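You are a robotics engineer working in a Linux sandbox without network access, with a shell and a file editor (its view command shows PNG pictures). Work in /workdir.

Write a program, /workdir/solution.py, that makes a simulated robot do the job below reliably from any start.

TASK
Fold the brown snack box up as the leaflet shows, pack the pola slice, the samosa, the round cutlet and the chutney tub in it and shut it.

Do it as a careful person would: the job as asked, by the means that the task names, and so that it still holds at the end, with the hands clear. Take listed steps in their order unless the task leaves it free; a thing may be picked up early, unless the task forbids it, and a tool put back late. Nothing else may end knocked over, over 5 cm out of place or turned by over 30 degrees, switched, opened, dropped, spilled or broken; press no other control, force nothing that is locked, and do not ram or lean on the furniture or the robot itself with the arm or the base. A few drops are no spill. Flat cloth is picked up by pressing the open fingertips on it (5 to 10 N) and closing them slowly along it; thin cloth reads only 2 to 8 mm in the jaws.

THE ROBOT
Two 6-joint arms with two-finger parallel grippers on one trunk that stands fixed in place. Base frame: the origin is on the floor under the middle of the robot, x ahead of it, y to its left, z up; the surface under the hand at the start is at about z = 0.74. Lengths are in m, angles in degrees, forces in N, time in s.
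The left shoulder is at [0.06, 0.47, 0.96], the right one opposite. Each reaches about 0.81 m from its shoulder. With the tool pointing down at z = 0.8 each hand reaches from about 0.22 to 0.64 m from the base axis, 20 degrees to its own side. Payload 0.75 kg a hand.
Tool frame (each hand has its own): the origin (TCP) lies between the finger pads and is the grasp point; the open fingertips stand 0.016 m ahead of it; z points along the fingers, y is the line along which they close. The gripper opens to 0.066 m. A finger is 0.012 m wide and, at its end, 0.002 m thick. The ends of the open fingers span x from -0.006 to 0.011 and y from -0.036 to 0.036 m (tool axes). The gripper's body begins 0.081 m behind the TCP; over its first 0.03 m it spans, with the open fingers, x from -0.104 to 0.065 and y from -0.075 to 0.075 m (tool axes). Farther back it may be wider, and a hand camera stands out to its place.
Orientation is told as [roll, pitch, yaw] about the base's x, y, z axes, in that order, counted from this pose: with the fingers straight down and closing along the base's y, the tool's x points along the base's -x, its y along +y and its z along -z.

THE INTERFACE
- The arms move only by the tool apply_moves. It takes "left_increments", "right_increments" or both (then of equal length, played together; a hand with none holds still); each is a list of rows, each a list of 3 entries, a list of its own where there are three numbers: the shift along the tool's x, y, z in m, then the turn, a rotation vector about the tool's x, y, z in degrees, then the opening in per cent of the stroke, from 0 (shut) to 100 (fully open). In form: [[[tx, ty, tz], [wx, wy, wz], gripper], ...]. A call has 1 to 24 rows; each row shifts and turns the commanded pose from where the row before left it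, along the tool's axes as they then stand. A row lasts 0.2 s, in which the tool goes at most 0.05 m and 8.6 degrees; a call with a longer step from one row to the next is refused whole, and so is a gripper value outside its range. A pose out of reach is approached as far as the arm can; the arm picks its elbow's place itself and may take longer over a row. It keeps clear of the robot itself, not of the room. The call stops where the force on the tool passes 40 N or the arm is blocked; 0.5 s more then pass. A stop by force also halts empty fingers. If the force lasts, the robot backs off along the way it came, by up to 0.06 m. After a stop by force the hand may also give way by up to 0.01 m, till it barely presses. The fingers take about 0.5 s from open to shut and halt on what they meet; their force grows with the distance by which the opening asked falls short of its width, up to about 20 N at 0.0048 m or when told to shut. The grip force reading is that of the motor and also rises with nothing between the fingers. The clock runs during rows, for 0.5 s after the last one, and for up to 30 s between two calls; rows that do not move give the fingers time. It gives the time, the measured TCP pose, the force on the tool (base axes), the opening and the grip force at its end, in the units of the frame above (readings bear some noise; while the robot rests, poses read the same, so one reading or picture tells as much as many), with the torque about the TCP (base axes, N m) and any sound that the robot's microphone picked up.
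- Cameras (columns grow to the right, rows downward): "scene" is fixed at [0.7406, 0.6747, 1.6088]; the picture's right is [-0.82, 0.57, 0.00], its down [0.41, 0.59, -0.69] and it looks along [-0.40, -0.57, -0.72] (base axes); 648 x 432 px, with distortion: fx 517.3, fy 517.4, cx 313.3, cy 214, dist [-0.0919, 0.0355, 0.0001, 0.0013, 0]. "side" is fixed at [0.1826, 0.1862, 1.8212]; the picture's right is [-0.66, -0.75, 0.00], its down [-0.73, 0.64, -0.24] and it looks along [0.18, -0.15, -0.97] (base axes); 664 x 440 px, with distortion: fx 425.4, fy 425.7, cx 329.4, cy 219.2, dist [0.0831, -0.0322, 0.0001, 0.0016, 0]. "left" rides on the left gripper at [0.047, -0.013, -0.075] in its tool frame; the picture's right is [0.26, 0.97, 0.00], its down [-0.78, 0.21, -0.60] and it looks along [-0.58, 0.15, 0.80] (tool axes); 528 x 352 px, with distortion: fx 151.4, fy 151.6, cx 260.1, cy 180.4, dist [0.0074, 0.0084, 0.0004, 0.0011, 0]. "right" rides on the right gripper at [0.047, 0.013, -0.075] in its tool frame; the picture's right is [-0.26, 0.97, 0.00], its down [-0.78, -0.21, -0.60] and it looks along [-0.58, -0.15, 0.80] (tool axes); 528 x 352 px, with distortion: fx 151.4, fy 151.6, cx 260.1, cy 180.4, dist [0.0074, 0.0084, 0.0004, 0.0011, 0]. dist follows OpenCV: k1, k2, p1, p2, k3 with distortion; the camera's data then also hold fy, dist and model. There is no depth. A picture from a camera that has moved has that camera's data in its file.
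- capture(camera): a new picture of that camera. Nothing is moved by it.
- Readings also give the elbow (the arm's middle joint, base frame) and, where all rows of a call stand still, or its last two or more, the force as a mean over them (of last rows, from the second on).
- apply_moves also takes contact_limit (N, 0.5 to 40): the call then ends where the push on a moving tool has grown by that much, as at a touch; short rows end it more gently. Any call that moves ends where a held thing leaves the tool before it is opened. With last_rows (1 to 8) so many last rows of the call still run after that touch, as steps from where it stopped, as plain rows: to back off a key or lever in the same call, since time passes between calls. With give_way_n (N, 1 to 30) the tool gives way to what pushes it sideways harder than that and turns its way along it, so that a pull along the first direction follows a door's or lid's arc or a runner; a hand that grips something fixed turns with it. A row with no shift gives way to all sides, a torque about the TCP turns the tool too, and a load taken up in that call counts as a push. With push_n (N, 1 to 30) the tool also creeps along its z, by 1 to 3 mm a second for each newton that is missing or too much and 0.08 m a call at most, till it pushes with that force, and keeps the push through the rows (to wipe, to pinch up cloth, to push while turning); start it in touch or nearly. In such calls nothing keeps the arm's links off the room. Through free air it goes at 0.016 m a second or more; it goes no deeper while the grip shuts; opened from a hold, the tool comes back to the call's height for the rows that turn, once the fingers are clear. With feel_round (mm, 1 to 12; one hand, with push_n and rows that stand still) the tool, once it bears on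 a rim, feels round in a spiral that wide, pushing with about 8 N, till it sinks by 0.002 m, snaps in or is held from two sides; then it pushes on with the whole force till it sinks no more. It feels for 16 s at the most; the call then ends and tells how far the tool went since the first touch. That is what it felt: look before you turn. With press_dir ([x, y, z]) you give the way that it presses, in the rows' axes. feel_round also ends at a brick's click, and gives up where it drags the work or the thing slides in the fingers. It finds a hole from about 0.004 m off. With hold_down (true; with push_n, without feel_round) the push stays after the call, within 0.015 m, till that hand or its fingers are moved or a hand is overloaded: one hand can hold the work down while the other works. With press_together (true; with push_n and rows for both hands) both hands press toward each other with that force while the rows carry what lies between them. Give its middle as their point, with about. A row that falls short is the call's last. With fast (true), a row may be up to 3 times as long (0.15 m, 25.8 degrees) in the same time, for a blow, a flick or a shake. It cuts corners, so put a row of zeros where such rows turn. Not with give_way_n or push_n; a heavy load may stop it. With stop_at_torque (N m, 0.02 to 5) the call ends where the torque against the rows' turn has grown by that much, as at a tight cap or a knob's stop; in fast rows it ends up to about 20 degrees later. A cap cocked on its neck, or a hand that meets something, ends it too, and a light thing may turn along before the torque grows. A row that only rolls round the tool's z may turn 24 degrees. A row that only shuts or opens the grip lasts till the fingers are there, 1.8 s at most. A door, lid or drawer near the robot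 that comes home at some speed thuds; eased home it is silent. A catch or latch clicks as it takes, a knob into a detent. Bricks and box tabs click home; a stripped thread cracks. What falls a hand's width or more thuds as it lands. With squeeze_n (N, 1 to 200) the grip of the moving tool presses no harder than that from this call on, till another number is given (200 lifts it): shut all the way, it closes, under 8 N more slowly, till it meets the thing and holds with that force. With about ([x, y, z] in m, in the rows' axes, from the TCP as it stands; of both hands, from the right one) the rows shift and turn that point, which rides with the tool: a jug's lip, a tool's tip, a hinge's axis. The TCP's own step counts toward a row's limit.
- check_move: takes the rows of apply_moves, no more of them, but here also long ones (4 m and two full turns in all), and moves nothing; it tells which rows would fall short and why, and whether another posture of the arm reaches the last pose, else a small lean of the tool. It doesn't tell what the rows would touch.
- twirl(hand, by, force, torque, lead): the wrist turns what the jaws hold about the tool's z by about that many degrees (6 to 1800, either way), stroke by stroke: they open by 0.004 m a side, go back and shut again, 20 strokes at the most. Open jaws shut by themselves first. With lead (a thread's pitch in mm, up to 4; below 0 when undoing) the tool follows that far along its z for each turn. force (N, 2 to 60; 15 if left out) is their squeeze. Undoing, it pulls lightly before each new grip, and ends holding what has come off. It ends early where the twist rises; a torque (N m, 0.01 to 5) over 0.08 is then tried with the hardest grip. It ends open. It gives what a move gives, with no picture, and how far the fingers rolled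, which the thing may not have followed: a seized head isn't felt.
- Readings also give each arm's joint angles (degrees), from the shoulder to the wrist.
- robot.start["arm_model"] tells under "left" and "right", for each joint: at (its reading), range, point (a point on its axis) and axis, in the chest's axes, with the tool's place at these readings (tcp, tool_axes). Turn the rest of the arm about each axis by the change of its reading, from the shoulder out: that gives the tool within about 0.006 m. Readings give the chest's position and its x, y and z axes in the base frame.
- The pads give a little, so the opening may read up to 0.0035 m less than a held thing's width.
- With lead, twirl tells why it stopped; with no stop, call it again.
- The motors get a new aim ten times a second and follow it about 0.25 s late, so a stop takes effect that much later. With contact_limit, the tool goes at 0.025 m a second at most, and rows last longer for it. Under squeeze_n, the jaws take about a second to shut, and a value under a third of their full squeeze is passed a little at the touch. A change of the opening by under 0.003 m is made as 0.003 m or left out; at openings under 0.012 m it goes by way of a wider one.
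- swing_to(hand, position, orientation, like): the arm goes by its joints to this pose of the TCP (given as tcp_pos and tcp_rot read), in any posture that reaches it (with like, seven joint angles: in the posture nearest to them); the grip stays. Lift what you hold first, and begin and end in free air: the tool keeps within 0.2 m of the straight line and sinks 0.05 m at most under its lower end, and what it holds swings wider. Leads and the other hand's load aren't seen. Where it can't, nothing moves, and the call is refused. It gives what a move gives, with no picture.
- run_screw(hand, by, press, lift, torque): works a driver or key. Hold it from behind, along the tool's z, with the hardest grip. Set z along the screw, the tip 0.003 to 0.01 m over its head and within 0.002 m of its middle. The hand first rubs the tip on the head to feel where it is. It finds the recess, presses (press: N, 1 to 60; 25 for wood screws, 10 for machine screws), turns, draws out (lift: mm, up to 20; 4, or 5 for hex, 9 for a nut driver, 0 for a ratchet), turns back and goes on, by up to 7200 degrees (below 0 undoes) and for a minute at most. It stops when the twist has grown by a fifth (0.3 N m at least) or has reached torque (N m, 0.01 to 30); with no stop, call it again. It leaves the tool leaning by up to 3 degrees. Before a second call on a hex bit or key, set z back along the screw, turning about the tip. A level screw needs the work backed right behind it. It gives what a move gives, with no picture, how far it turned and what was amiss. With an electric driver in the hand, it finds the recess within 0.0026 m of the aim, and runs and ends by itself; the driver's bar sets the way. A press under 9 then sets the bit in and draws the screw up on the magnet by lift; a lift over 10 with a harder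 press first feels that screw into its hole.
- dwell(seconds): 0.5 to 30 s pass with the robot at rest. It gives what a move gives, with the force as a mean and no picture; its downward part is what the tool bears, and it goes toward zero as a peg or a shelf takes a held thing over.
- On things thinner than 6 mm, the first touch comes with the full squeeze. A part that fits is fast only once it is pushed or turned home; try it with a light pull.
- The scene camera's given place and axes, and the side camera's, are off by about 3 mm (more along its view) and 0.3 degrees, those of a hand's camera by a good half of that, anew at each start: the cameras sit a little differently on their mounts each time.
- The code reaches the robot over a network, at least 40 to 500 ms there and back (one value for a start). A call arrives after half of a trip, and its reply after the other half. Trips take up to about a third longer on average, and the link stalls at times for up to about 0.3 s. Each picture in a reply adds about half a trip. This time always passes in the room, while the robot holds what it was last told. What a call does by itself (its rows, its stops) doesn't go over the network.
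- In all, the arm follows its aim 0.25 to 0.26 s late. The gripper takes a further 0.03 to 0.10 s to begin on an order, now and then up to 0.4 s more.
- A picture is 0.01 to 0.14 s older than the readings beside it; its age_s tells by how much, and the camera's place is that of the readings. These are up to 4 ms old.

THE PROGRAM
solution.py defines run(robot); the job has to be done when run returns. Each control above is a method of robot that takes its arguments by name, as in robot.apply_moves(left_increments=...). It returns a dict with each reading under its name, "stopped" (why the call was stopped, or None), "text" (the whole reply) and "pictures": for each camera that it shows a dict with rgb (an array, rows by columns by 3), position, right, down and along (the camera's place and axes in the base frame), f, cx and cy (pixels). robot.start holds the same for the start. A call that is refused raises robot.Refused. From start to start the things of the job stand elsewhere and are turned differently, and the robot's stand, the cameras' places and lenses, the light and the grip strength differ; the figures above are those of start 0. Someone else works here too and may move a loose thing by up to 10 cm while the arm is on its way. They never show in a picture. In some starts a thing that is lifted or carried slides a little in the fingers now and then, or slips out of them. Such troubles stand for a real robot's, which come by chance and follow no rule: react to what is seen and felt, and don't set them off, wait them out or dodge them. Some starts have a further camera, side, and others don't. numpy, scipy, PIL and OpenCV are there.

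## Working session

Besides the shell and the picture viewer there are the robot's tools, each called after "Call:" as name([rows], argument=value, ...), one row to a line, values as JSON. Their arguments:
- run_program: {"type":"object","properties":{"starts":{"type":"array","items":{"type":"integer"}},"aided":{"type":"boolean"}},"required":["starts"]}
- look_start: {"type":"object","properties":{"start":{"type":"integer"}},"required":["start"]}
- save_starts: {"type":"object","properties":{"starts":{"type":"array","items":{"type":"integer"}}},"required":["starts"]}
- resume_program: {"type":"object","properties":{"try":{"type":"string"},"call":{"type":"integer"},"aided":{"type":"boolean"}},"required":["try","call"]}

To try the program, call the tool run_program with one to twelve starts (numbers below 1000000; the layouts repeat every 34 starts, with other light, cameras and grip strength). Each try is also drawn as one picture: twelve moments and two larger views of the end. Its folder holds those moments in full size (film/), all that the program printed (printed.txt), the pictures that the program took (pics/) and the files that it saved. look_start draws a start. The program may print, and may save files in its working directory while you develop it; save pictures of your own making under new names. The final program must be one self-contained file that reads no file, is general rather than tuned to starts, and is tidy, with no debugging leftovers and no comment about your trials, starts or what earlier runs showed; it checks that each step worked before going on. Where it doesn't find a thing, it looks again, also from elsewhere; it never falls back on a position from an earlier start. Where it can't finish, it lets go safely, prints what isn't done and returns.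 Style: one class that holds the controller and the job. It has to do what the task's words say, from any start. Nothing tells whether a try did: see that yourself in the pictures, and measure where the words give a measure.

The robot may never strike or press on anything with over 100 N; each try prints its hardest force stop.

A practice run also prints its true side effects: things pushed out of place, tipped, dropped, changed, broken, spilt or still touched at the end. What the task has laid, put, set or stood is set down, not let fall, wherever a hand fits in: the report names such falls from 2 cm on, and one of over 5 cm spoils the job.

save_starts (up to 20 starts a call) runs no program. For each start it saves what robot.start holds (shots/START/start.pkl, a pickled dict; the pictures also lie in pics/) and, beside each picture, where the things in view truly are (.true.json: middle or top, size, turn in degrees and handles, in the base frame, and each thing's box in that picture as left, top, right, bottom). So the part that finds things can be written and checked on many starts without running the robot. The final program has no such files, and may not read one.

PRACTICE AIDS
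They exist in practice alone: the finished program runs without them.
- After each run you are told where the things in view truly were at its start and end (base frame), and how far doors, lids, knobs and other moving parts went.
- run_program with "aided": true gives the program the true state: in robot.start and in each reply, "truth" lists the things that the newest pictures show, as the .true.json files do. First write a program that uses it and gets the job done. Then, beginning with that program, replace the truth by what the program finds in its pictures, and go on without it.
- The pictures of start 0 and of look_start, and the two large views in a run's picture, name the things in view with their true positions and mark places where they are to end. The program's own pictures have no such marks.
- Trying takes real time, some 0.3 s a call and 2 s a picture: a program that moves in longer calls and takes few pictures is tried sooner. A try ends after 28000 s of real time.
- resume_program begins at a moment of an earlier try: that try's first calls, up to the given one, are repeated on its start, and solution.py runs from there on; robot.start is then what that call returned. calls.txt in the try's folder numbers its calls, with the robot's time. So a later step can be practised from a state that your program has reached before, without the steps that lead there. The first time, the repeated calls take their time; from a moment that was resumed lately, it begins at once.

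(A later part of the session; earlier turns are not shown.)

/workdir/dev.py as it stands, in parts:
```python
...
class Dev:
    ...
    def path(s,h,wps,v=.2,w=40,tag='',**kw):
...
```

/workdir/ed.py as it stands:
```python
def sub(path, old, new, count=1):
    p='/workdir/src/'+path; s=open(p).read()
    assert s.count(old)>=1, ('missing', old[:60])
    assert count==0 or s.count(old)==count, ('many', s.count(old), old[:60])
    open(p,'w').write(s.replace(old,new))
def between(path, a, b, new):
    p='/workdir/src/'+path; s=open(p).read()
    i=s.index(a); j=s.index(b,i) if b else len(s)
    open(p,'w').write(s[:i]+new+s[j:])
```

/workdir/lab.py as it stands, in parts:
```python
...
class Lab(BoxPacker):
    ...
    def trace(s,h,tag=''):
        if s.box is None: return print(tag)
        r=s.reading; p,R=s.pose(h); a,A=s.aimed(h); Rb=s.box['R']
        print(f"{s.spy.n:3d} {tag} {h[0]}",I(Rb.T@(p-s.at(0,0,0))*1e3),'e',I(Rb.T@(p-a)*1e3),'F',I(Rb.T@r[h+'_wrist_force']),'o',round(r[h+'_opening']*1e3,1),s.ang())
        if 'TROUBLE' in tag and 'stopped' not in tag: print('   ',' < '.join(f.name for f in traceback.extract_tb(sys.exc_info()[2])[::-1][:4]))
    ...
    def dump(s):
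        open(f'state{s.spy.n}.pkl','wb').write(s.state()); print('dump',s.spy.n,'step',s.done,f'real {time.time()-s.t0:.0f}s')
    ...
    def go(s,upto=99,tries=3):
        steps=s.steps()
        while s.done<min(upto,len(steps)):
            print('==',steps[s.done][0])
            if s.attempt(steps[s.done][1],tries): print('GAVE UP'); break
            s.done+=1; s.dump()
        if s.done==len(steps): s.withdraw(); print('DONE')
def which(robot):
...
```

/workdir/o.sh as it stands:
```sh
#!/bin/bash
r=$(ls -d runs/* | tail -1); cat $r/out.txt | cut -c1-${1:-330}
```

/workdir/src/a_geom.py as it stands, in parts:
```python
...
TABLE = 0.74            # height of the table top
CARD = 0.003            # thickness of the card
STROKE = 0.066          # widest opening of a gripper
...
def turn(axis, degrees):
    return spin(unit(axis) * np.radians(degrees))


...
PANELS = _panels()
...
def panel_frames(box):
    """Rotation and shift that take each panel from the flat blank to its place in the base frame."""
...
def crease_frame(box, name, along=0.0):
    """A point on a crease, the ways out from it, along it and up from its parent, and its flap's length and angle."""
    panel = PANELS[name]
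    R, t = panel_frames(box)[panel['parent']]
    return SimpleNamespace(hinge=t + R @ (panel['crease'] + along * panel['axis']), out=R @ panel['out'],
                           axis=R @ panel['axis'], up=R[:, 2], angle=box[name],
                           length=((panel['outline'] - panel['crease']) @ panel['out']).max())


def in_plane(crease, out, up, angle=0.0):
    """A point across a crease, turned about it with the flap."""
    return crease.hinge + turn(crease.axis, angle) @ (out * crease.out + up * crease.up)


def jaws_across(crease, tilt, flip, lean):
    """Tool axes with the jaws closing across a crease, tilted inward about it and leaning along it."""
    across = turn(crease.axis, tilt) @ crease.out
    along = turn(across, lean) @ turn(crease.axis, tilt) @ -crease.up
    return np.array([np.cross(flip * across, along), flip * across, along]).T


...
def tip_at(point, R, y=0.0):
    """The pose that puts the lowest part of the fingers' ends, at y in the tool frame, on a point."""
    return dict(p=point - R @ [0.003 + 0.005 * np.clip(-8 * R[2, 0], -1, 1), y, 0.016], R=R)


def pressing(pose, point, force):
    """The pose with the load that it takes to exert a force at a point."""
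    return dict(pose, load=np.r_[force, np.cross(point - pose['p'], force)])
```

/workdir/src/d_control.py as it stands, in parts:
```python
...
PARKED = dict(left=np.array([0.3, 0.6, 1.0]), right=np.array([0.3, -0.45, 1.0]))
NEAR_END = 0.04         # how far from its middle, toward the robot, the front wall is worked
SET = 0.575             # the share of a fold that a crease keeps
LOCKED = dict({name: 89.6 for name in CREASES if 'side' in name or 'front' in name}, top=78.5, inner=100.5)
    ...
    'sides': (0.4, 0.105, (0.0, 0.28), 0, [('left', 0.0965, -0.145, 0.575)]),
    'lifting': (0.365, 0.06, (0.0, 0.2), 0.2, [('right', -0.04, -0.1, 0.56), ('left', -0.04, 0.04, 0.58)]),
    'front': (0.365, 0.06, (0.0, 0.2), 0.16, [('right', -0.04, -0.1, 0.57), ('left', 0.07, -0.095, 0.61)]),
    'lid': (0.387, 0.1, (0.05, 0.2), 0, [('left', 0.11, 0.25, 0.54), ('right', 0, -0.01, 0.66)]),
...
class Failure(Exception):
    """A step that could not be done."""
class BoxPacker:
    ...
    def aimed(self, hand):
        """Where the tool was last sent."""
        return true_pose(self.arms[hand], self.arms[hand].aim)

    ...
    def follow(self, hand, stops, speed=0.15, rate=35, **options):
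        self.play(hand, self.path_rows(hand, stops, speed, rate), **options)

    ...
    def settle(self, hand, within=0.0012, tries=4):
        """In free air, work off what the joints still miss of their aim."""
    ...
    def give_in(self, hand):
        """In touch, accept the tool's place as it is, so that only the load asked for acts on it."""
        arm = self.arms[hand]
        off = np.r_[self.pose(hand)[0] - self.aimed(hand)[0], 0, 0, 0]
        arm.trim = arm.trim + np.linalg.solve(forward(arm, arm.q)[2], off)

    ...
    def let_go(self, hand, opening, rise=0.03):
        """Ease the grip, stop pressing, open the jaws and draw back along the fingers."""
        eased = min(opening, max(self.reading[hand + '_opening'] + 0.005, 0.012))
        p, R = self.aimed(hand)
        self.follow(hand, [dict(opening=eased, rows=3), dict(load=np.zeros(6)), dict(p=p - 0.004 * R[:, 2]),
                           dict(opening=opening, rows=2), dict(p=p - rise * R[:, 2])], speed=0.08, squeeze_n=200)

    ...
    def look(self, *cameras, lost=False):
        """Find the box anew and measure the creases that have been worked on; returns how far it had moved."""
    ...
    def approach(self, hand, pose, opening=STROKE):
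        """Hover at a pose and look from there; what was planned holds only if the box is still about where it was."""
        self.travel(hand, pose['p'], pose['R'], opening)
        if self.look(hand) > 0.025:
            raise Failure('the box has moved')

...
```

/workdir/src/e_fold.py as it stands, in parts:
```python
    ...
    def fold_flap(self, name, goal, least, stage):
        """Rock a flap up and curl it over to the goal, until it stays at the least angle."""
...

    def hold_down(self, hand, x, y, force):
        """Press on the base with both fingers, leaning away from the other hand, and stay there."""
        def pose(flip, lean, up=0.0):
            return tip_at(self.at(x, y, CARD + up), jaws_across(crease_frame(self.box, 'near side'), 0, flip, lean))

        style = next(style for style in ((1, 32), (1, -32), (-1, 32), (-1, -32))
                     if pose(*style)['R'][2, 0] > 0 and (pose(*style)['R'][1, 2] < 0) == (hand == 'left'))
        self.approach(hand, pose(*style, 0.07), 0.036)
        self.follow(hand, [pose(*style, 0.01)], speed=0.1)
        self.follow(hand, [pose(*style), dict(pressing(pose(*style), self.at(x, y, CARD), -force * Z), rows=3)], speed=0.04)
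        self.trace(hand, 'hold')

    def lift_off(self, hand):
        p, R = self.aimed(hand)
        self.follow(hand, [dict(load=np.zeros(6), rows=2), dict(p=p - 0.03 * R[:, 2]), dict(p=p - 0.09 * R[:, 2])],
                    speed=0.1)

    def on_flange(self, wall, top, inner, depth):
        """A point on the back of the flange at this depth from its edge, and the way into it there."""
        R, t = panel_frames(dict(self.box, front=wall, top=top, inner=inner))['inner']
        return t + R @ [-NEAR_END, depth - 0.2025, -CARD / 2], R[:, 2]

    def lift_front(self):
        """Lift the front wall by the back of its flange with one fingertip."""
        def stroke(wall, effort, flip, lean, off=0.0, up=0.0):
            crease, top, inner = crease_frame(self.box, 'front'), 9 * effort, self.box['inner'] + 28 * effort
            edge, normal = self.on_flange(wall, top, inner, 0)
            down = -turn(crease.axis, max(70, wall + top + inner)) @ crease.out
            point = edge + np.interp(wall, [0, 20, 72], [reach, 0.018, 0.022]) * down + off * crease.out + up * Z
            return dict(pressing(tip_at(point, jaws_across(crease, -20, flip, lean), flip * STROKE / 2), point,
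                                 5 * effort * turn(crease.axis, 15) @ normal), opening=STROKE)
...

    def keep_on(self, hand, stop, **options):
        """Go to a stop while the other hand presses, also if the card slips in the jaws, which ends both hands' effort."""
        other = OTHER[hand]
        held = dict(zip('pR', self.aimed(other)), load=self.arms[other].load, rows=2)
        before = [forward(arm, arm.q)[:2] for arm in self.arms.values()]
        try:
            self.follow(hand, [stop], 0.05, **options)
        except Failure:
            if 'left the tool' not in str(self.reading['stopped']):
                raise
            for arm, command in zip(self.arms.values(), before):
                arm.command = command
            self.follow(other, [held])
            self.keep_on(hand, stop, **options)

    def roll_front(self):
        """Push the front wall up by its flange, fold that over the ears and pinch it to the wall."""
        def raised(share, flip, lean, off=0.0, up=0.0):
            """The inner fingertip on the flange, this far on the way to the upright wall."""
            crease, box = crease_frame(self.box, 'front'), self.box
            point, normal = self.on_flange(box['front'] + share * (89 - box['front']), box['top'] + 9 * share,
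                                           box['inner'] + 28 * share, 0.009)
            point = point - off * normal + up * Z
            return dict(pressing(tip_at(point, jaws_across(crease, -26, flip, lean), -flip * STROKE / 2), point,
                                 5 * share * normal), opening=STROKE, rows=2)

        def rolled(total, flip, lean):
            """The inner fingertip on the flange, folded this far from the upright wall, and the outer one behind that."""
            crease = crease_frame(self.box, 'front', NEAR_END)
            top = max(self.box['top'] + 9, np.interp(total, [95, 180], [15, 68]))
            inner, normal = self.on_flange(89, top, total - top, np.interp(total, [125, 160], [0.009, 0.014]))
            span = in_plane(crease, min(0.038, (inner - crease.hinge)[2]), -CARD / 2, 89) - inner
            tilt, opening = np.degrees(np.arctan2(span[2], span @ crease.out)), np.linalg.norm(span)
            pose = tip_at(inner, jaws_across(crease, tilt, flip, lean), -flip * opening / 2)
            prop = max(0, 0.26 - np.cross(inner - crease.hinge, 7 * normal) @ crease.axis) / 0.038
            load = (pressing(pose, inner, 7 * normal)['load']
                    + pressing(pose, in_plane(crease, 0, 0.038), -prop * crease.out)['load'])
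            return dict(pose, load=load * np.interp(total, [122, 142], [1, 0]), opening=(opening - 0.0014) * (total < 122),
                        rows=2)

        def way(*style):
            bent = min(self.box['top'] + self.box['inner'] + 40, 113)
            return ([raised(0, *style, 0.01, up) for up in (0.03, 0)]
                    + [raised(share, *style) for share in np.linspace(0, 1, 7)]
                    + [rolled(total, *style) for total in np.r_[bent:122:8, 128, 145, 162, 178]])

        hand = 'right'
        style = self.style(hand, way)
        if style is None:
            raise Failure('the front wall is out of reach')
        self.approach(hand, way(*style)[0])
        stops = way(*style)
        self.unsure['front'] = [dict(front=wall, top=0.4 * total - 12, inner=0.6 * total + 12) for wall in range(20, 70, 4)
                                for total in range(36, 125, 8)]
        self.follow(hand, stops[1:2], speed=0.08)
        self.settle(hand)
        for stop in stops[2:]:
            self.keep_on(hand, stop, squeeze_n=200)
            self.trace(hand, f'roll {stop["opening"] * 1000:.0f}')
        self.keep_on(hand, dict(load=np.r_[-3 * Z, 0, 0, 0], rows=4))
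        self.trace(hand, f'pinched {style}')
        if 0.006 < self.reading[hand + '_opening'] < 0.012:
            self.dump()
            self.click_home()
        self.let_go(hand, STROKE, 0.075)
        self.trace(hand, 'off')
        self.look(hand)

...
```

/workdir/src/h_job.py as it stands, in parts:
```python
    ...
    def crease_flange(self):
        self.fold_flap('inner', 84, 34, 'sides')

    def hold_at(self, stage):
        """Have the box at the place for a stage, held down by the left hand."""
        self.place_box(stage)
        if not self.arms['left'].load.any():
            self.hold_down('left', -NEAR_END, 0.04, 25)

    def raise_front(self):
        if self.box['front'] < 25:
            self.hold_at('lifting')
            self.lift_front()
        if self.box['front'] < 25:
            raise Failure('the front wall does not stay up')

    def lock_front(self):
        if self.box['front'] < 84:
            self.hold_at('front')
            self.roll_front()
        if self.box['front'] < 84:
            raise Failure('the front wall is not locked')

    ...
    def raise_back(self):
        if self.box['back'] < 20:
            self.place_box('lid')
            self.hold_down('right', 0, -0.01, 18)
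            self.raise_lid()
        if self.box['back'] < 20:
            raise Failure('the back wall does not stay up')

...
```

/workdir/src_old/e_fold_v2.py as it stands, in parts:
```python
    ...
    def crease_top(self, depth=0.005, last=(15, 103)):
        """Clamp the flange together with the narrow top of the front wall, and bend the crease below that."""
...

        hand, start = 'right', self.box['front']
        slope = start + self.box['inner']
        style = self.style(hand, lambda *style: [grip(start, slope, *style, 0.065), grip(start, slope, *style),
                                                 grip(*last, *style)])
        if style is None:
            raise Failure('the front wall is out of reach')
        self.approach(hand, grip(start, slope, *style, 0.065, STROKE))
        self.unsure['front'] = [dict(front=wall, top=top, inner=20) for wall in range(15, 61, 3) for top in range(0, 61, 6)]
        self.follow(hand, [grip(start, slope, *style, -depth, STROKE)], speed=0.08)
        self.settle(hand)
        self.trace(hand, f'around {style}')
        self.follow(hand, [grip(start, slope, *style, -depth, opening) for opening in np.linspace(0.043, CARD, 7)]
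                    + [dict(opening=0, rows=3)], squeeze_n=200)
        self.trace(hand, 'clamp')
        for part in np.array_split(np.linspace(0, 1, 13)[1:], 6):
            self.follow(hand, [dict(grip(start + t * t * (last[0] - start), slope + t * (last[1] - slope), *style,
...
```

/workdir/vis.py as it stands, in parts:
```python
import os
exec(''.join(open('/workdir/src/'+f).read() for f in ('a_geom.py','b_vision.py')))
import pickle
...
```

```bash
cd /workdir; ./o.sh 130 | head -70
```

```text
== raising the front wall
282 place lifting 370,140 0.017 now 0.210 l 6,-182,84 e 2,4,0 F 0,1,-3 o 65.8 
284 FIT 112 0.76 d -1,1 -0.6 
285 grip near side 0 (-1, 0) l -99,-1,37 e -2,2,-2 F 0,0,2 o 2.2 ns=90 T=404,262,-8
288 FIT 92 0.71 d -1,1 -0.1 
291 FIT 91 0.64 d -1,0 0.6 
293 hold l -40,47,17 e 0,1,0 F -1,4,25 o 36.3 ns=86 nbe=83 T=374,135,0
295 FIT 112 0.79 d -1,0 -0.0 
296 under (-1, 0) 14 r -36,-173,45 e 1,0,0 F -1,0,2 o 65.9 T=374,134,0
297 lifted r -37,-62,83 e 0,-5,-7 F -4,-9,3 o 65.9 front=69 top=11 inner=93
298 off r -37,-129,130 e 0,0,-3 F 0,1,-2 o 65.9 front=34 top=2 inner=51
299 FIT 105 0.75 d -1,-1 -0.0 front=40/34!
dump 299 step 5 real 18s
== locking the front wall
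302 FIT 103 0.81 d -1,-4 0.1 
307 roll 66 r -36,-189,71 e 1,-2,-1 F -3,-3,1 o 65.9 
308 roll 66 r -36,-175,78 e 1,-2,-1 F -3,-5,1 o 65.9 front=42 inner=54
309 roll 66 r -37,-158,80 e 0,-1,-1 F -3,-5,2 o 65.9 front=49 top=3 inner=62
310 roll 66 r -37,-143,79 e 0,-2,-2 F -2,-6,2 o 65.9 front=55 top=4 inner=69
311 roll 66 r -37,-128,75 e 0,-2,-3 F -3,-6,2 o 65.9 front=63 top=6 inner=75
312 roll 66 r -37,-116,66 e 0,-4,-5 F -2,-6,3 o 65.9 front=69 top=7 inner=84
313 roll 66 r -37,-106,57 e 0,-5,-6 F -2,-5,3 o 65.9 front=76 top=9 inner=93 ffe=88
314 roll 44 r -37,-98,55 e 0,-6,-9 F -3,-5,4 o 44.0 front=74 top=10 inner=100 fs=85
315 roll 42 r -37,-95,55 e 0,-6,-7 F -3,-6,5 o 41.2 front=76 inner=104 ffe=89
316 roll 41 r -37,-92,55 e 0,-4,-5 F -3,-5,5 o 41.2 front=78 inner=106 fs=87 nfe=89 ffe=91
317 roll 39 r -37,-89,53 e 0,-3,-5 F -3,-5,4 o 38.4 front=80 inner=112 ns=88 fs=88 ffe=89
318 roll 37 r -37,-87,52 e 0,-2,-4 F -3,-8,4 o 38.5 front=82 inner=116
319 roll 0 r -36,-91,52 e 1,-5,2 F -7,-17,9 o 13.9 front=91 top=17 inner=135 fs=88 ffe=90 T=374,135,0
320 roll 0 r -36,-92,52 e 1,-2,9 F 0,0,9 o 12.7 top=21 inner=134 ns=89
321 roll 0 r -36,-93,52 e 1,2,13 F 1,3,8 o 12.0 top=25 inner=133
322 roll 0 r -37,-93,52 e 0,5,16 F -1,0,7 o 11.3 top=28 inner=132
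323 pinched (-1, 0) r -37,-94,52 e 0,5,16 F -3,-2,7 o 11.1 top=30
dump 323 step 5 real 32s
   !! 325 apply_moves None ['ch, approached as far as the arm can: row 8 (row 8: the arm would meet the other arm; short by 0.027 
325 TROUBLE the left arm was stopped l 62,-54,94 e 0,0,0 F -7,11,2 o 0.0 top=34 inner=130 fs=89 nbe=82 T=391,126,-2
GAVE UP
```

```bash
cd /workdir; for r in 094 092; do echo "## $r"; grep -E "roll|work|press|open|off|click|~~" runs/${r}_*/out.txt | cut -c1-125 | tail -n +9 | head -24; done; echo "## 040"; tail -22 runs/040_*/out.txt | cut -c1-150
```

```text
## 094
361 roll 46 r 2,-82,57 e -1,1,1 F -4,-14,2 o 47.0 top=55 inner=46 ns=87 fs=88 ffe=115
362 roll 44 r 1,-81,57 e -2,1,3 F -4,-14,6 o 45.1 top=50 inner=56 fs=89 ffe=113
363 roll 42 r 2,-80,56 e -1,2,6 F -6,-13,10 o 44.0 top=46 inner=62 ffe=112
364 roll 0 r 1,-83,43 e -2,0,-4 F 2,-1,4 o 40.7 front=90 top=65 fs=87 ffe=94
365 roll 0 r 0,-89,33 e -3,-4,-10 F -2,-4,-1 o 29.3 front=89 top=78 inner=72 ns=88 fs=88 ffe=91
366 roll 0 r 0,-92,33 e -3,-6,-7 F 3,3,2 o 22.3 front=91 top=82 inner=77 ffe=92
367 roll 0 r 1,-93,32 e -2,-6,-4 F 0,0,0 o 19.6 top=83 inner=79
368 roll 0 r 1,-94,32 e -2,-4,-2 F 2,2,3 o 19.5 
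369 roll 0 r 1,-94,32 e -2,-2,1 F 3,3,4 o 18.9 ffe=91
370 roll 0 r 1,-94,32 e -2,-1,2 F 2,4,5 o 18.3 front=89 inner=81
371 roll 0 r 1,-95,32 e -2,1,4 F 2,3,4 o 17.6 top=82 inner=83 ffe=90
372 roll 0 r 1,-96,33 e -2,2,5 F 4,6,1 o 16.2 top=79 inner=88 T=373,96,0
373 work 0 0 0 g30.0 r 1,-99,33 e -2,-1,5 F 1,0,-4 o 8.3 top=71 inner=109
382 press 14 r 4,-98,68 e 1,0,0 F -1,-2,18 o 0.0 top=70 inner=108
383 press 22 r 4,-98,68 e 1,0,0 F 1,1,25 o 0.0 
384 press 29 r 4,-98,68 e 1,-1,0 F 0,0,30 o 0.0 
392 press 14 r 5,-98,68 e 2,-2,0 F 2,4,17 o 0.0 
393 press 22 r 6,-98,68 e 3,-2,0 F -1,0,22 o 0.0 
394 press 29 r 5,-98,68 e 2,-2,0 F 3,4,30 o 0.0 
402 press 14 r 2,-99,68 e -1,0,0 F 2,3,17 o 0.0 inner=107
403 press 22 r 2,-99,68 e -1,0,0 F 0,0,23 o 0.0 
404 press 29 r 2,-99,68 e -1,0,0 F 1,2,29 o 0.0 
405 press 35 r 2,-99,68 e -1,0,0 F 3,4,36 o 0.0 
407 off r 3,-99,102 e 0,-1,-1 F 0,1,-4 o 65.9 
## 092
330 roll 46 r 0,-97,62 e -3,0,-2 F -4,-13,1 o 47.0 front=92 top=48 nfe=101 ffe=100
331 roll 44 r 0,-95,62 e -3,-1,-1 F -2,-7,4 o 44.1 inner=28
332 roll 42 r 1,-92,61 e -2,-1,0 F -4,-9,7 o 41.2 inner=37 fs=82
333 roll 39 r 1,-91,61 e -2,-2,3 F -6,-9,13 o 38.4 top=50 inner=42
334 roll 37 r 1,-89,63 e -2,-2,6 F -8,-10,17 o 37.5 inner=46 ns=83 fs=83
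335 roll 35 r 1,-87,60 e -2,-2,6 F -6,-13,16 o 34.4 top=42 inner=65 nfe=98 ffe=98
336 roll 0 r 1,-87,59 e -2,0,9 F -6,-13,16 o 34.2 top=43 inner=68 ns=84 fs=84
337 roll 0 r 1,-91,44 e -2,-3,0 F 3,2,8 o 27.2 front=91 top=73 ns=88 fs=88 nfe=93 ffe=93
338 roll 0 r 1,-93,42 e -2,-3,1 F 2,2,6 o 22.8 top=77 inner=73
339 roll 0 r 2,-96,41 e -1,-3,3 F 2,2,6 o 17.4 top=80 inner=83 nfe=92 ffe=92
340 roll 0 r 2,-97,40 e -1,-1,4 F 2,2,5 o 16.0 inner=85
341 roll 0 r 2,-97,40 e -1,1,5 F 3,5,4 o 15.3 top=78 inner=87
349 off r 3,-100,109 e 0,-1,-1 F 1,-1,-2 o 65.7 inner=106
## 040
left_grasp_force: 0.1
left_joint angles: [30.8, 33.0, 0.0, 113.4, 63.0, 33.0, 65.3]
left_elbow: [0.2433, 0.361, 1.1791]
right_tcp_pos: [0.3785, 0.0128, 0.7642]
right_tcp_rot: [-2.5, -7.8, 2.6]
right_wrist_force: [0.3, 1.0, 22.0]
right_ft_torque: [0.02, -0.05, 0.05]
right_opening: 0.0089
right_grasp_force: 15.4
right_joint angles: [59.3, 59.1, 0.0, 50.7, -8.4, 68.3, 59.8]
right_elbow: [0.207, -0.222, 1.063]
right joints allow a turn about the tool's z of: [110.0, -230.0]
chest position: [-0.0002, 0.0003, 0.9601]
chest axes: [[1.0, 0.0, 0.0002], [0.0, 1.0, -0.0001], [-0.0002, 0.0001, 1.0]]
heard: click, click
stops so far: 1, the hardest at 40 N
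dump 379
380 ease r -2,-99,21 e -7,-2,-10 F -1,0,-1 o 8.6 14 T[0.374, 0.118] 1 front=89.9 top=80.0 inner=100.5 ns=89.3 fs=88.8 nfe=89.6 ffe=89.6 nbe=75.1 fbe=7
381 open14 r 0,-101,22 e -6,-3,-9 F 1,2,-1 o 13.6 0 T[0.374, 0.117] 1 front=89.5 top=78.7 inner=100.3 ns=89.3 fs=88.8 nfe=89.6 ffe=89.6 nbe=75.1 fbe=7
382 open20 r 0,-102,23 e -5,-5,-8 F -3,-4,1 o 19.6 0 T[0.374, 0.117] 1 front=89.5 top=78.7 inner=100.3 ns=89.3 fs=88.8 nfe=89.6 ffe=89.6 nbe=75.1 fbe=
383 open30 r 0,-102,23 e -5,-5,-8 F -1,-2,0 o 29.6 0 T[0.374, 0.117] 1 front=89.5 top=78.7 inner=100.3 ns=89.2 fs=88.8 nfe=89.6 ffe=89.6 nbe=75.1 fbe=
dump 383
```

```bash
cd /workdir; for f in runs/0[3-9]*/out.txt; do grep -H -A1 "lifted" $f | head -2 | grep -oE "^runs/[0-9]+|lifted|off|(front|top|inner)=[-0-9.]+" | tr '\n' ' '; [ -n "$(grep lifted $f)" ] && echo; done | sed 's/runs\///g' | cut -c1-110 | tail -14; grep -E "^ *[0-9]+ (touch|pinch|rock|off)" runs/105_start25/out.txt | head -12 | cut -c1-120
```

```text
088 lifted front=88 top=7 inner=26 088 off front=46 top=1 inner=17 
097 lifted front=76 top=19 inner=66 097 off front=39 top=8 inner=37 
355 touch 0.0 (-1, 0) 42 -3.2 l 4,-180,16 e 1,-2,-1 F -1,4,19 o 51.0 nbe=90 T=441,270,-4
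356 pinch -3.2 l 4,-181,16 e 1,-2,-1 F 0,-9,25 o 50.2 
357 rock l 5,-157,30 e 2,4,-2 F -3,-5,28 o 46.7 top=6 inner=42 T=443,275,-5
359 off l 5,-182,83 e 2,-4,-1 F 0,-1,-3 o 66.1 top=0 inner=16 T=444,273,-5
371 touch 0.0 (-1, 0) 42 -3.0 l 3,-177,16 e 0,1,-1 F -1,0,15 o 48.4 T=444,272,-5
372 pinch -2.8 l 3,-177,16 e 0,2,-1 F 3,-3,21 o 48.4 
373 rock l 2,-159,29 e -1,3,-3 F 4,-3,17 o 39.4 top=5 inner=58 T=444,276,-5
375 off l 3,-178,84 e 0,1,-1 F 0,0,-2 o 66.1 top=0 inner=26 T=444,278,-5
383 touch 0.0 (-1, 0) 42 -3.0 l 5,-176,16 e 2,1,-1 F 0,1,14 o 46.4 T=444,276,-5
384 pinch -4.1 l 7,-165,17 e 4,12,-1 F -5,8,24 o 6.4 top=1 inner=75 T=444,273,-5
420 off r 2,-126,139 e 0,-2,-1 F 0,1,-3 o 66.1 front=41 top=2 inner=41 nfe=87 ffe=85
456 off r -5,-123,113 e 1,1,1 F -1,-1,-2 o 66.1 front=28 top=34 inner=34
```

```bash
cd /workdir; cat > /tmp/e.py <<'EOF'
from ed import *
sub('a_geom.py','''    R, t = panel_frames(box)[panel['parent']]
    return SimpleNamespace(''','''    R, t = panel_frames(box)[panel['parent']]
    flap = PANELS['inner' if name == 'top' else name]['outline']
    return SimpleNamespace(''')
sub('a_geom.py',"length=((panel['outline'] - panel['crease']) @ panel['out']).max())","length=((flap - panel['crease']) @ panel['out']).max())")
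sub('h_job.py',"self.fold_flap('inner', 84, 34, 'sides')","self.fold_flap('top', 90, 36, 'sides')")
EOF
python3 /tmp/e.py; cat > solution.py <<'EOF'
import sys; sys.path.insert(0,'/workdir')
from lab import *
def run(robot):
    s=Lab(robot,*which(robot)); s.go(5,1)
EOF
```

```text
(no output)
```

Call:
resume_program(try="runs/103_start17", call=237, aided=true)

```text
start 17: the program ran to its end; ended at 567 s after 75 calls; force stops 1, the hardest at 42 N; side effects: snack box is still touched; picture: runs/108_start17/film.png
truly, at the start (base frame, m): brown snack box middle [0.393, 0.122, 0.741], turned 32.0 degrees; pola slice middle [0.539, -0.193, 0.761], turned -101.0 degrees; brown snack box inside top [0.392, 0.124, 0.743], turned 32.0 degrees; samosa middle [0.458, -0.177, 0.759], turned -101.0 degrees; round cutlet middle [0.375, -0.16, 0.759], turned 79.0 degrees; chutney tub middle [0.294, -0.144, 0.761], turned -101.0 degrees; small white board middle [0.416, -0.169, 0.745], turned -101.0 degrees; brown snack box left front ear middle [0.358, -0.05, 0.741], turned to -0.0 degrees (shut 90.0, open 0.0); brown snack box left side middle [0.291, 0.058, 0.741], turned to 0.0 degrees (shut 90.0, open 0.0); brown snack box back wall middle [0.327, 0.229, 0.741], turned to -0.0 degrees (shut 90.0, open 0.0); brown snack box left back ear middle [0.225, 0.165, 0.741], turned to 0.0 degrees (shut 90.0, open 0.0); brown snack box inner wall middle [0.488, -0.031, 0.741], turned to 0.0 degrees (shut 90.0, open 0.0); brown snack box wall top middle [0.474, -0.008, 0.741], turned to -0.0 degrees (shut 90.0, open 0.0); brown snack box front wall middle [0.46, 0.015, 0.741], turned to -0.0 degrees (shut 90.0, open 0.0); brown snack box right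 side middle [0.496, 0.186, 0.741], turned to 0.0 degrees (shut 90.0, open 0.0); brown snack box right back ear middle [0.429, 0.292, 0.741], turned to 0.0 degrees (shut 90.0, open 0.0)
truly, at the end (base frame, m): brown snack box middle [0.379, 0.133, 0.741], turned 0.0 degrees; pola slice middle [0.539, -0.193, 0.761], turned -101.0 degrees; brown snack box inside top [0.379, 0.134, 0.743], turned 0.0 degrees; samosa middle [0.458, -0.178, 0.759], turned -101.0 degrees; round cutlet middle [0.375, -0.161, 0.759], turned 79.0 degrees; chutney tub middle [0.294, -0.145, 0.761], turned -101.0 degrees; brown snack box inner wall middle [0.379, -0.039, 0.762], turned to 33.4 degrees (shut 90.0, open 0.0); brown snack box wall top middle [0.379, -0.02, 0.743], turned to 17.1 degrees (shut 90.0, open 0.0); brown snack box left back ear middle [0.307, 0.233, 0.767], turned to 84.3 degrees (shut 90.0, open 0.0); brown snack box front wall middle [0.379, 0.007, 0.742], turned to 0.0 degrees (shut 90.0, open 0.0); brown snack box left side middle [0.28, 0.132, 0.766], turned to 86.1 degrees (shut 90.0, open 0.0); brown snack box back wall middle [0.378, 0.258, 0.742], turned to 0.1 degrees (shut 90.0, open 0.0); brown snack box left front ear middle [0.31, 0.033, 0.767], turned to 86.8 degrees (shut 90.0, open 0.0); brown snack box right back ear middle [0.45, 0.232, 0.767], turned to 87.2 degrees (shut 90.0, open 0.0); brown snack box right front ear middle [0.448, 0.032, 0.767], turned to 85.0 degrees (shut 90.0, open 0.0); small white board middle [0.416, -0.17, 0.745], turned -101.0 degrees
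truly, parts that move: brown snack box left front ear turns from 90 (shut) to 0 (open) degrees: -0 at the start, -9.8 to 153.4 on the way, 86.8 at the end; brown snack box left side turns from 90 (shut) to 0 (open) degrees: 0 at the start, 0 to 89.3 on the way, 86.1 at the end; brown snack box back wall turns from 90 (shut) to 0 (open) degrees: -0 at the start, -0.5 to 0.2 on the way, 0.1 at the end; brown snack box left back ear turns from 90 (shut) to 0 (open) degrees: 0 at the start, -9.7 to 157 on the way, 84.3 at the end; brown snack box inner wall turns from 90 (shut) to 0 (open) degrees: 0 at the start, -0.3 to 63.8 on the way, 33.4 at the end; brown snack box wall top turns from 90 (shut) to 0 (open) degrees: -0 at the start, -0 to 38.8 on the way, 17.1 at the end; brown snack box front wall turns from 90 (shut) to 0 (open) degrees: -0 at the start, -1.1 to 0.5 on the way, 0 at the end; brown snack box right side turns from 90 (shut) to 0 (open) degrees: 0 at the start, 0 to 86.8 on the way, 86.3 at the end
```

```bash
cd /workdir; ./o.sh 130 | grep -v "FIT.*[0-9] $" | head -50
```

```text
== creasing the flange
243 touch 0.0 (-1, 0) 42 -2.8 l 4,-176,17 e 1,-1,0 F -1,1,21 o 58.9 nbe=90 T=404,250,-6
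244 pinch -2.8 l 4,-175,17 e 1,-1,0 F -2,-6,27 o 58.9 
245 rock l 6,-148,27 e 3,9,-8 F 0,-6,22 o 38.2 top=2 inner=2 T=408,259,-7
247 off l 5,-173,83 e 2,-2,-1 F 0,0,-3 o 65.9 
250 FIT 298 0.83 d -1,-1 0.2 top=4/2
259 touch 0.0 (-1, 0) 42 -2.4 l 4,-176,17 e 1,-2,0 F 1,1,17 o 58.2 T=408,256,-7
260 pinch -2.7 l 4,-176,17 e 1,-1,-1 F -1,-7,23 o 58.0 
261 rock l 3,-152,30 e 0,5,-5 F 0,-8,20 o 44.2 top=10 inner=39 T=412,268,-8
263 off l 3,-174,85 e 0,-3,0 F 0,0,-2 o 65.9 top=2 inner=14 T=412,269,-8
266 BADFIT 286 0.80 d -1,-1 -0.1 top=13/2! inner=0/14!
269 FIT 93 0.74 d -1,-1 -0.2 top=12/2! inner=0/14!
273 touch 0.0 (-1, 0) 42 -3.0 l 2,-175,17 e -1,1,0 F 1,0,21 o 55.0 T=412,267,-8
274 pinch -2.8 l 2,-174,17 e -1,1,0 F 2,-2,22 o 54.2 
275 rock l -2,-158,30 e -5,0,-4 F 5,-5,16 o 40.0 top=10 inner=53 T=412,272,-9
277 off l -3,-174,80 e -6,-1,-4 F 0,0,-3 o 65.9 front=-1 top=2 inner=23 T=412,276,-9
280 BADFIT 286 0.80 d -2,0 -0.1 top=20/2! inner=0/23!
283 FIT 84 0.74 d -1,-1 -0.2 top=20/2! inner=0/23!
289 touch 0.0 (-1, 0) 42 -3.0 l 6,-174,17 e 3,0,0 F -1,1,14 o 52.2 front=0 T=412,274,-9
290 pinch -4.2 l 10,-161,18 e 7,14,0 F -4,8,26 o 14.1 top=16 inner=63 T=413,268,-9
291 rock l 5,-152,20 e 2,-1,-1 F 5,-5,11 o 6.2 top=39 inner=64 fbe=87 T=412,274,-10
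293 off l 8,-172,85 e 5,1,1 F 0,0,-2 o 65.9 top=17 inner=34 nfe=87 ffe=85 nbe=89 T=414,280,-9
296 BADFIT 261 0.78 d -2,0 -0.3 top=48/17! inner=0/34!
dump 296 step 4 real 66s
== raising the front wall
296 place lifting 370,140 0.017 now 0.247 l 7,-177,85 e 5,1,1 F 0,0,-2 o 65.9 
298 FIT 86 0.76 d -1,1 -0.5 top=47/17! inner=0/34!
299 grip near side 0 (-1, 0) l -94,-2,38 e 3,1,-2 F 0,0,3 o 2.2 ns=89 T=417,280,-9
302 FIT 93 0.72 d -1,3 0.2 top=47/17! inner=0/34!
305 FIT 95 0.64 d -1,1 0.7 top=47/17! inner=0/34!
307 hold l -36,46,17 e 4,-1,0 F -2,5,26 o 36.4 ns=86 nbe=84 T=378,133,0
309 FIT 97 0.73 d -1,-1 0.2 top=48/17! inner=0/33!
   !! 312 apply_moves stopped in row 1 (right hand): the force on the tool passed its limit at 42 N (the reading []
312 TROUBLE the right arm was stopped l -36,47,18 e 0,0,0 F 0,0,5 o 36.5 T=379,133,0
GAVE UP
```

```bash
cd /workdir; cp src/e_fold.py src_old/e_fold_v3.py; cat > /tmp/e.py <<'EOF'
from ed import *
old=open('/workdir/src_old/e_fold_v2.py').read()
sub('a_geom.py','''    flap = PANELS['inner' if name == 'top' else name]['outline']
''','')
sub('a_geom.py',"((flap - panel['crease'])","((panel['outline'] - panel['crease'])")
sub('h_job.py',"self.fold_flap('top', 90, 36, 'sides')","self.fold_flap('inner', 55, 12, 'sides')")
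between('e_fold.py','    def on_flange(','    def keep_on',old[old.index('    def lift_front('):old.index('    def keep_on')])
sub('d_control.py',"NEAR_END = 0.04         # how far from its middle, toward the robot, the front wall is worked\n","")
sub('d_control.py',"""0.2, [('right', -0.04, -0.1, 0.56), ('left', -0.04, 0.04, 0.58)]),""","""0.2, [('right', 0, -0.1, 0.56), ('left', 0, 0.04, 0.58)]),""")
sub('d_control.py',"""0.16, [('right', -0.04, -0.1, 0.57), ('left', 0.07, -0.095, 0.61)]),""","""0.16, [('right', 0, -0.1, 0.56), ('left', 0, 0.04, 0.58)]),""")
between('e_fold.py','    def hold_down(','    def lift_off',old[old.index('    def hold_down('):old.index('    def lift_off')])
sub('h_job.py',"'left', -NEAR_END, 0.04, 25","'left', 0.04, 25")
sub('h_job.py',"'right', 0, -0.01, 18","'right', -0.01, 18")
between('h_job.py','    def raise_front(','    def lock_front','''    def raise_front(self):
        if self.box['front'] < 25 and self.box['top'] < 25:
            self.hold_at('lifting')
            self.lift_front()
            if self.box['front'] < 25:
                raise Failure('the front wall does not stay up')
        if self.box['top'] < 35:
            self.hold_at('front')
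            self.crease_top()
        if self.box['top'] < 35:
            raise Failure('the top of the front wall is not creased')

''')
sub('e_fold.py',"""        self.unsure['front'] = [dict(front=wall, top=top, inner=20) for wall in range(15, 61, 3) for top in range(0, 61, 6)]""",
"""        self.unsure['front'] = [dict(front=wall, top=top) for wall in range(15, 61, 3) for top in range(0, 67, 6)]""")
between('e_fold.py','    def roll_front(',None,'''    def roll_front(self):
        """Push the front wall up by its flange, fold that over the ears and pinch it to the wall."""
        def on_flange(wall, top, inner):
            R, t = panel_frames(dict(self.box, front=wall, top=top, inner=inner))['inner']
            return t + R @ [0, -0.194, -CARD / 2], R[:, 2]

        def raised(share, flip, lean, off=0.0, up=0.0):
            """The inner fingertip on the flange, this far on the way to the upright wall."""
            crease, box = crease_frame(self.box, 'front'), self.box
            point, normal = on_flange(box['front'] + share * (91 - box['front']), box['top'] + 16 * share,
                                      box['inner'] + 7 * share)
            point = point - off * normal + up * Z
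            return dict(pressing(tip_at(point, jaws_across(crease, -26, flip, lean), -flip * STROKE / 2), point,
                                 4.5 * share * turn(crease.axis, -20) @ normal), opening=STROKE, rows=2)

        def rolled(total, flip, lean):
            """The inner fingertip on the flange, folded this far from the upright wall, and the outer one behind that."""
            crease = crease_frame(self.box, 'front')
            top = np.interp(total, [80, 115, 150, 180], [60, 80, 85, 72])
            inner, normal = on_flange(89, top, total - top)
            span = in_plane(crease, min(0.038, (inner - crease.hinge)[2]), -CARD / 2, 89) - inner
            tilt, opening = np.degrees(np.arctan2(span[2], span @ crease.out)), np.linalg.norm(span)
            pose = tip_at(inner, jaws_across(crease, tilt, flip, lean), -flip * opening / 2)
            prop = max(0, 0.26 - np.cross(inner - crease.hinge, 7 * normal) @ crease.axis) / 0.038
            load = (pressing(pose, inner, 7 * normal)['load']
                    + pressing(pose, in_plane(crease, 0, 0.038), -prop * crease.out)['load'])
            return dict(pose, load=load * np.interp(total, [135, 155], [1, 0]), opening=(opening - 0.002) * (total < 150),
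                        rows=2)

        def way(*style):
            bent = min(self.box['top'] + self.box['inner'] + 28, 110)
            return ([raised(0, *style, 0.01, up) for up in (0.03, 0)]
                    + [raised(share, *style) for share in np.linspace(0, 1, 7)]
                    + [rolled(total, *style) for total in np.r_[np.linspace(bent, 146, 8), 160, 172]])

        hand = 'right'
        style = self.style(hand, way)
        if style is None:
            raise Failure('the front wall is out of reach')
        self.approach(hand, way(*style)[0])
        stops = way(*style)
        self.unsure['front'] = [dict(front=wall, top=48, inner=inner) for wall in range(20, 70, 4)
                                for inner in range(12, 81, 8)]
        self.follow(hand, stops[1:2], speed=0.08)
        self.settle(hand)
        for stop in stops[2:]:
            self.keep_on(hand, stop, squeeze_n=200)
            self.trace(hand, f'roll {stop["opening"] * 1000:.0f}')
        for lift in (0, 7, 13):
            self.keep_on(hand, dict(pressing(stops[-1], stops[-1]['p'], lift * Z), rows=4), squeeze_n=200)
            self.trace(hand, f'lift {lift}')
            if self.reading[hand + '_opening'] < 0.0095:
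                break
        self.keep_on(hand, dict(load=np.zeros(6), rows=3))
        self.trace(hand, f'pinched {style}')
        if 0.006 < self.reading[hand + '_opening'] < 0.0105:
            self.dump()
            self.click_home(style)
        self.let_go(hand, STROKE, 0.075)
        self.trace(hand, 'off')
        self.look(hand)

    def click_home(self, style):
        hand = 'right'
        self.give_in(hand)
        p, R = self.aimed(hand)
        for squeeze in (200, 18, 14, 10):
            for force in (8, 14, 20, 26):
                if not self.clicks and self.pose(hand)[0][2] > TABLE + 0.024:
                    self.keep_on(hand, dict(pressing(dict(p=p, R=R), p, -force * Z), rows=3), squeeze_n=squeeze)
                    self.trace(hand, f'drag {squeeze} {force} g{self.reading["right_grasp_force"]}')
            self.keep_on(hand, dict(load=np.zeros(6), rows=3))
        if self.clicks:
            self.box.update(LOCKED)
            self.unsure = {}
''')
EOF
python3 /tmp/e.py; cat > solution.py <<'EOF'
import sys; sys.path.insert(0,'/workdir')
from lab import *
def run(robot):
    s=Lab(robot,*which(robot)); s.go(6,1)
EOF
```

```text
(no output)
```

Call:
resume_program(try="runs/103_start17", call=237, aided=true)

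```text
start 17: the program ran to its end; ended at 680 s after 152 calls; force stops 0; side effects: snack box is still touched; picture: runs/109_start17/film.png
truly, at the start (base frame, m): brown snack box middle [0.393, 0.122, 0.741], turned 32.0 degrees; pola slice middle [0.539, -0.193, 0.761], turned -101.0 degrees; brown snack box inside top [0.392, 0.124, 0.743], turned 32.0 degrees; samosa middle [0.458, -0.177, 0.759], turned -101.0 degrees; round cutlet middle [0.375, -0.16, 0.759], turned 79.0 degrees; chutney tub middle [0.294, -0.144, 0.761], turned -101.0 degrees; small white board middle [0.416, -0.169, 0.745], turned -101.0 degrees; brown snack box left front ear middle [0.358, -0.05, 0.741], turned to -0.0 degrees (shut 90.0, open 0.0); brown snack box left side middle [0.291, 0.058, 0.741], turned to 0.0 degrees (shut 90.0, open 0.0); brown snack box back wall middle [0.327, 0.229, 0.741], turned to -0.0 degrees (shut 90.0, open 0.0); brown snack box left back ear middle [0.225, 0.165, 0.741], turned to 0.0 degrees (shut 90.0, open 0.0); brown snack box inner wall middle [0.488, -0.031, 0.741], turned to 0.0 degrees (shut 90.0, open 0.0); brown snack box wall top middle [0.474, -0.008, 0.741], turned to -0.0 degrees (shut 90.0, open 0.0); brown snack box front wall middle [0.46, 0.015, 0.741], turned to -0.0 degrees (shut 90.0, open 0.0); brown snack box right side middle [0.496, 0.186, 0.741], turned to 0.0 degrees (shut 90.0, open 0.0); brown snack box right back ear middle [0.429, 0.292, 0.741], turned to 0.0 degrees (shut 90.0, open 0.0)
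truly, at the end (base frame, m): brown snack box middle [0.372, 0.096, 0.741], turned 0.0 degrees; pola slice middle [0.539, -0.193, 0.761], turned -101.0 degrees; brown snack box inside top [0.372, 0.098, 0.743], turned 0.0 degrees; samosa middle [0.458, -0.178, 0.759], turned -101.0 degrees; round cutlet middle [0.375, -0.161, 0.759], turned 79.0 degrees; chutney tub middle [0.294, -0.145, 0.761], turned -101.0 degrees; brown snack box wall top middle [0.372, -0.002, 0.79], turned to 75.9 degrees (shut 90.0, open 0.0); brown snack box back wall middle [0.372, 0.222, 0.741], turned to 0.1 degrees (shut 90.0, open 0.0); brown snack box left back ear middle [0.302, 0.195, 0.766], turned to 89.5 degrees (shut 90.0, open 0.0); brown snack box right back ear middle [0.442, 0.195, 0.766], turned to 87.5 degrees (shut 90.0, open 0.0); brown snack box inner wall middle [0.372, 0.002, 0.768], turned to 103.0 degrees (shut 90.0, open 0.0); brown snack box front wall middle [0.372, -0.006, 0.766], turned to 89.6 degrees (shut 90.0, open 0.0); brown snack box left side middle [0.275, 0.096, 0.766], turned to 88.5 degrees (shut 90.0, open 0.0); brown snack box right side middle [0.469, 0.096, 0.766], turned to 88.6 degrees (shut 90.0, open 0.0); brown snack box right front ear middle [0.439, -0.002, 0.766], turned to 89.6 degrees (shut 90.0, open 0.0); brown snack box left front ear middle [0.304, -0.002, 0.766], turned to 89.6 degrees (shut 90.0, open 0.0)
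truly, parts that move: brown snack box left front ear turns from 90 (shut) to 0 (open) degrees: -0 at the start, -0 to 93 on the way, 89.6 at the end; brown snack box left side turns from 90 (shut) to 0 (open) degrees: 0 at the start, 0 to 90.4 on the way, 88.5 at the end; brown snack box back wall turns from 90 (shut) to 0 (open) degrees: -0 at the start, -0 to 0.6 on the way, 0.1 at the end; brown snack box left back ear turns from 90 (shut) to 0 (open) degrees: 0 at the start, 0 to 90.2 on the way, 89.5 at the end; brown snack box inner wall turns from 90 (shut) to 0 (open) degrees: 0 at the start, 0 to 109.1 on the way, 103 at the end; brown snack box wall top turns from 90 (shut) to 0 (open) degrees: -0 at the start, -0.8 to 97.7 on the way, 75.9 at the end; brown snack box front wall turns from 90 (shut) to 0 (open) degrees: -0 at the start, -0.2 to 90.6 on the way, 89.6 at the end; brown snack box right side turns from 90 (shut) to 0 (open) degrees: 0 at the start, 0 to 90.4 on the way, 88.6 at the end
```

```bash
cd /workdir; ./o.sh 130 | grep -v "FIT.*[0-9] $" | grep -vE "touch|pinch -|place|grip|hold|under" | head -70
```

```text
== creasing the flange
245 rock l 4,-163,29 e 1,4,-1 F 1,-8,20 o 47.6 top=10 inner=25 T=407,254,-7
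247 off l 5,-180,83 e 2,-3,-1 F 0,0,-3 o 65.9 top=0 inner=6 T=407,255,-7
250 FIT 295 0.83 d -2,-1 0.2 inner=7/6
261 rock l 4,-157,28 e 1,10,-2 F 0,-8,16 o 43.0 top=7 inner=33 T=409,266,-7
263 off l 3,-178,85 e 0,0,0 F 0,0,-3 o 65.9 top=-1 inner=12 T=410,265,-7
266 FIT 287 0.82 d -2,0 -0.2 inner=10/12
275 rock l 1,-160,28 e -2,7,-2 F 2,-9,19 o 46.6 top=7 inner=40 T=414,269,-9
277 off l 0,-179,81 e -3,-1,-3 F -1,0,-2 o 65.9 top=0 inner=15 T=414,270,-9
280 FIT 305 0.83 d -2,0 0.4 inner=15/15
dump 280 step 4 real 51s
== raising the front wall
298 lifted r 4,-64,101 e 1,-1,-2 F -4,-7,3 o 65.9 front=90 top=7 inner=26 nfe=90 ffe=90
299 off r 3,-139,133 e 0,-1,-3 F 0,0,-2 o 65.9 front=47 top=1 inner=17 nfe=88 ffe=86
302 FIT 274 0.77 d -1,-1 -0.2 front=50/47
322 around (-1, 0) r 3,-120,55 e 0,-1,-1 F 4,4,-3 o 65.9 
323 clamp r 2,-134,50 e -1,4,2 F 5,10,0 o 2.9 front=54 top=7 inner=12 T=372,94,0
324 lower 0.17 r 2,-134,50 e -1,3,1 F -1,5,1 o 3.6 front=52 top=14
325 lower 0.33 r 2,-136,48 e -1,2,0 F -3,4,3 o 4.3 front=46 top=26
326 lower 0.50 r 2,-139,45 e -1,1,-1 F -2,4,3 o 4.8 front=40 top=41 inner=13
327 lower 0.67 r 2,-143,40 e -1,-2,-3 F -4,-4,8 o 4.1 front=28 top=58 inner=12
328 lower 0.83 r 2,-146,33 e -1,-3,-4 F -3,2,4 o 2.7 front=19 top=66 inner=17 T=372,93,0
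329 lower 1.00 r 2,-146,25 e -1,-2,-4 F -3,0,5 o 2.8 front=10 top=79 inner=19
330 dwell r 2,-146,25 e -1,-2,-4 F -1,1,5 o 2.7 top=80
332 off r 4,-127,111 e 1,-3,-1 F 0,0,-2 o 65.5 front=33 top=44 inner=14
335 FIT 288 0.82 d -1,0 0.1 front=32/33 top=42/44
dump 335 step 5 real 117s
== locking the front wall
344 roll 66 r 2,-184,69 e -1,-1,-2 F -3,-4,1 o 65.5 inner=15
345 roll 66 r 2,-167,76 e -1,0,-1 F -3,-3,1 o 65.5 front=45 top=45 inner=16
346 roll 66 r 1,-150,79 e -2,1,-1 F -3,-5,2 o 65.4 front=54 top=49 inner=18
347 roll 66 r 0,-134,78 e -3,1,-1 F -2,-5,2 o 65.4 front=62 top=54 inner=19
348 roll 66 r -1,-119,74 e -4,1,-2 F -3,-6,2 o 65.4 front=70 top=58 inner=21
349 roll 66 r -2,-105,65 e -5,1,-3 F -3,-6,3 o 65.5 front=77 top=64 inner=23 fs=85 ffe=88
350 roll 66 r -2,-94,55 e -5,0,-5 F -3,-6,2 o 65.5 front=83 top=70 inner=25 nfe=89 ffe=89
351 roll 46 r -2,-91,53 e -5,-4,-10 F -4,-5,4 o 47.0 front=84 top=73 inner=32 fs=87 nfe=91 ffe=91
352 roll 45 r -2,-88,52 e -5,-3,-8 F -3,-5,5 o 44.0 front=87 top=77 ns=88 nfe=93
353 roll 43 r -1,-86,50 e -4,-3,-8 F -4,-5,5 o 44.0 front=88 top=82 fs=88 nfe=92
354 roll 42 r -1,-85,47 e -4,-3,-8 F -4,-7,4 o 41.2 top=89 inner=33 ns=89 fs=89
355 roll 39 r 0,-85,43 e -3,-2,-6 F 0,1,5 o 38.5 front=91 top=93 inner=34 nfe=93 ffe=93
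356 roll 36 r 0,-86,38 e -3,-2,-6 F 0,2,5 o 36.0 top=97 inner=37 ns=90 fs=90
357 roll 33 r 1,-88,35 e -2,-2,-5 F 1,2,3 o 32.3 inner=44 nfe=92 ffe=92
   !! 358 apply_moves stopped in row 2 (right hand): the held thing left the tool; the commanded pose is now the measured one []
360 roll 28 r 2,-89,36 e -1,-1,0 F -1,-2,-4 o 28.0 inner=49 nfe=90 ffe=90 T=372,94,0
361 roll 0 r 5,-92,38 e 2,0,6 F 5,7,-1 o 17.6 front=89 top=90 inner=72 ns=89 fs=89 T=374,97,1
362 roll 0 r 5,-93,38 e 2,3,8 F 5,7,0 o 16.0 top=84 inner=82
363 lift 0 r 5,-93,38 e 2,3,8 F 4,7,0 o 15.5 top=82 inner=83
364 lift 7 r 6,-96,39 e 3,0,9 F 3,6,-7 o 8.3 front=90 top=71 inner=109 T=375,97,1
365 pinched (-1, 0) r 6,-96,39 e 3,0,9 F 3,5,-4 o 8.3 T=375,98,1
dump 365 step 5 real 141s
366 drag 200 8 g33.0 r 4,-96,41 e 1,0,11 F -1,0,-5 o 8.3 T=374,97,1
367 drag 200 14 g33.0 r 3,-97,40 e 0,-1,10 F -3,-2,-3 o 8.3 T=373,96,0
368 drag 200 20 g33.3 r 2,-97,39 e -1,-1,9 F 0,2,5 o 8.3 T=372,96,0
369 drag 200 26 g33.6 r 2,-97,39 e -1,-1,9 F 1,4,11 o 8.3 
371 drag 18 8 g17.2 r 2,-97,40 e -1,-1,11 F 0,2,-5 o 8.5 
372 drag 18 14 g17.7 r 2,-97,39 e -1,-1,10 F 1,4,-3 o 8.5 
373 drag 18 20 g18.0 r 2,-97,39 e -1,-1,9 F 1,2,4 o 8.5 
374 drag 18 26 g17.4 r 2,-97,39 e -1,-1,9 F 2,4,9 o 8.5 
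376 drag 14 8 g13.6 r 2,-97,41 e -1,-1,11 F 0,2,-4 o 8.5 
377 drag 14 14 g13.9 r 2,-97,41 e -1,-1,11 F 1,4,-2 o 8.5 
378 drag 14 20 g13.8 r 2,-97,39 e -1,-1,9 F 2,5,5 o 8.5 
379 drag 14 26 g13.5 r 2,-97,39 e -1,-1,9 F 1,4,9 o 8.5 top=72 inner=108
381 drag 10 8 g10.5 r 2,-97,40 e -1,-1,10 F 0,3,-5 o 8.8 
382 drag 10 14 g10.3 r 2,-97,40 e -1,-1,10 F 1,4,-4 o 8.8 
383 drag 10 20 g10.5 r 2,-97,39 e -1,-1,9 F 2,4,4 o 8.8 
384 drag 10 26 g9.5 r 2,-97,39 e -1,-1,9 F 1,4,9 o 8.8 top=74 inner=106
386 off r 5,-97,126 e 2,-1,21 F 0,0,-3 o 65.9 top=76 inner=103
389 BADFIT 217 0.58 d -2,0 -0.1 front=62/90! top=47/76! inner=19/103!
389 TROUBLE the front wall is not locked l -3,48,17 e -3,2,0 F 1,-2,12 o 40.0 
    lock_front < attempt
```

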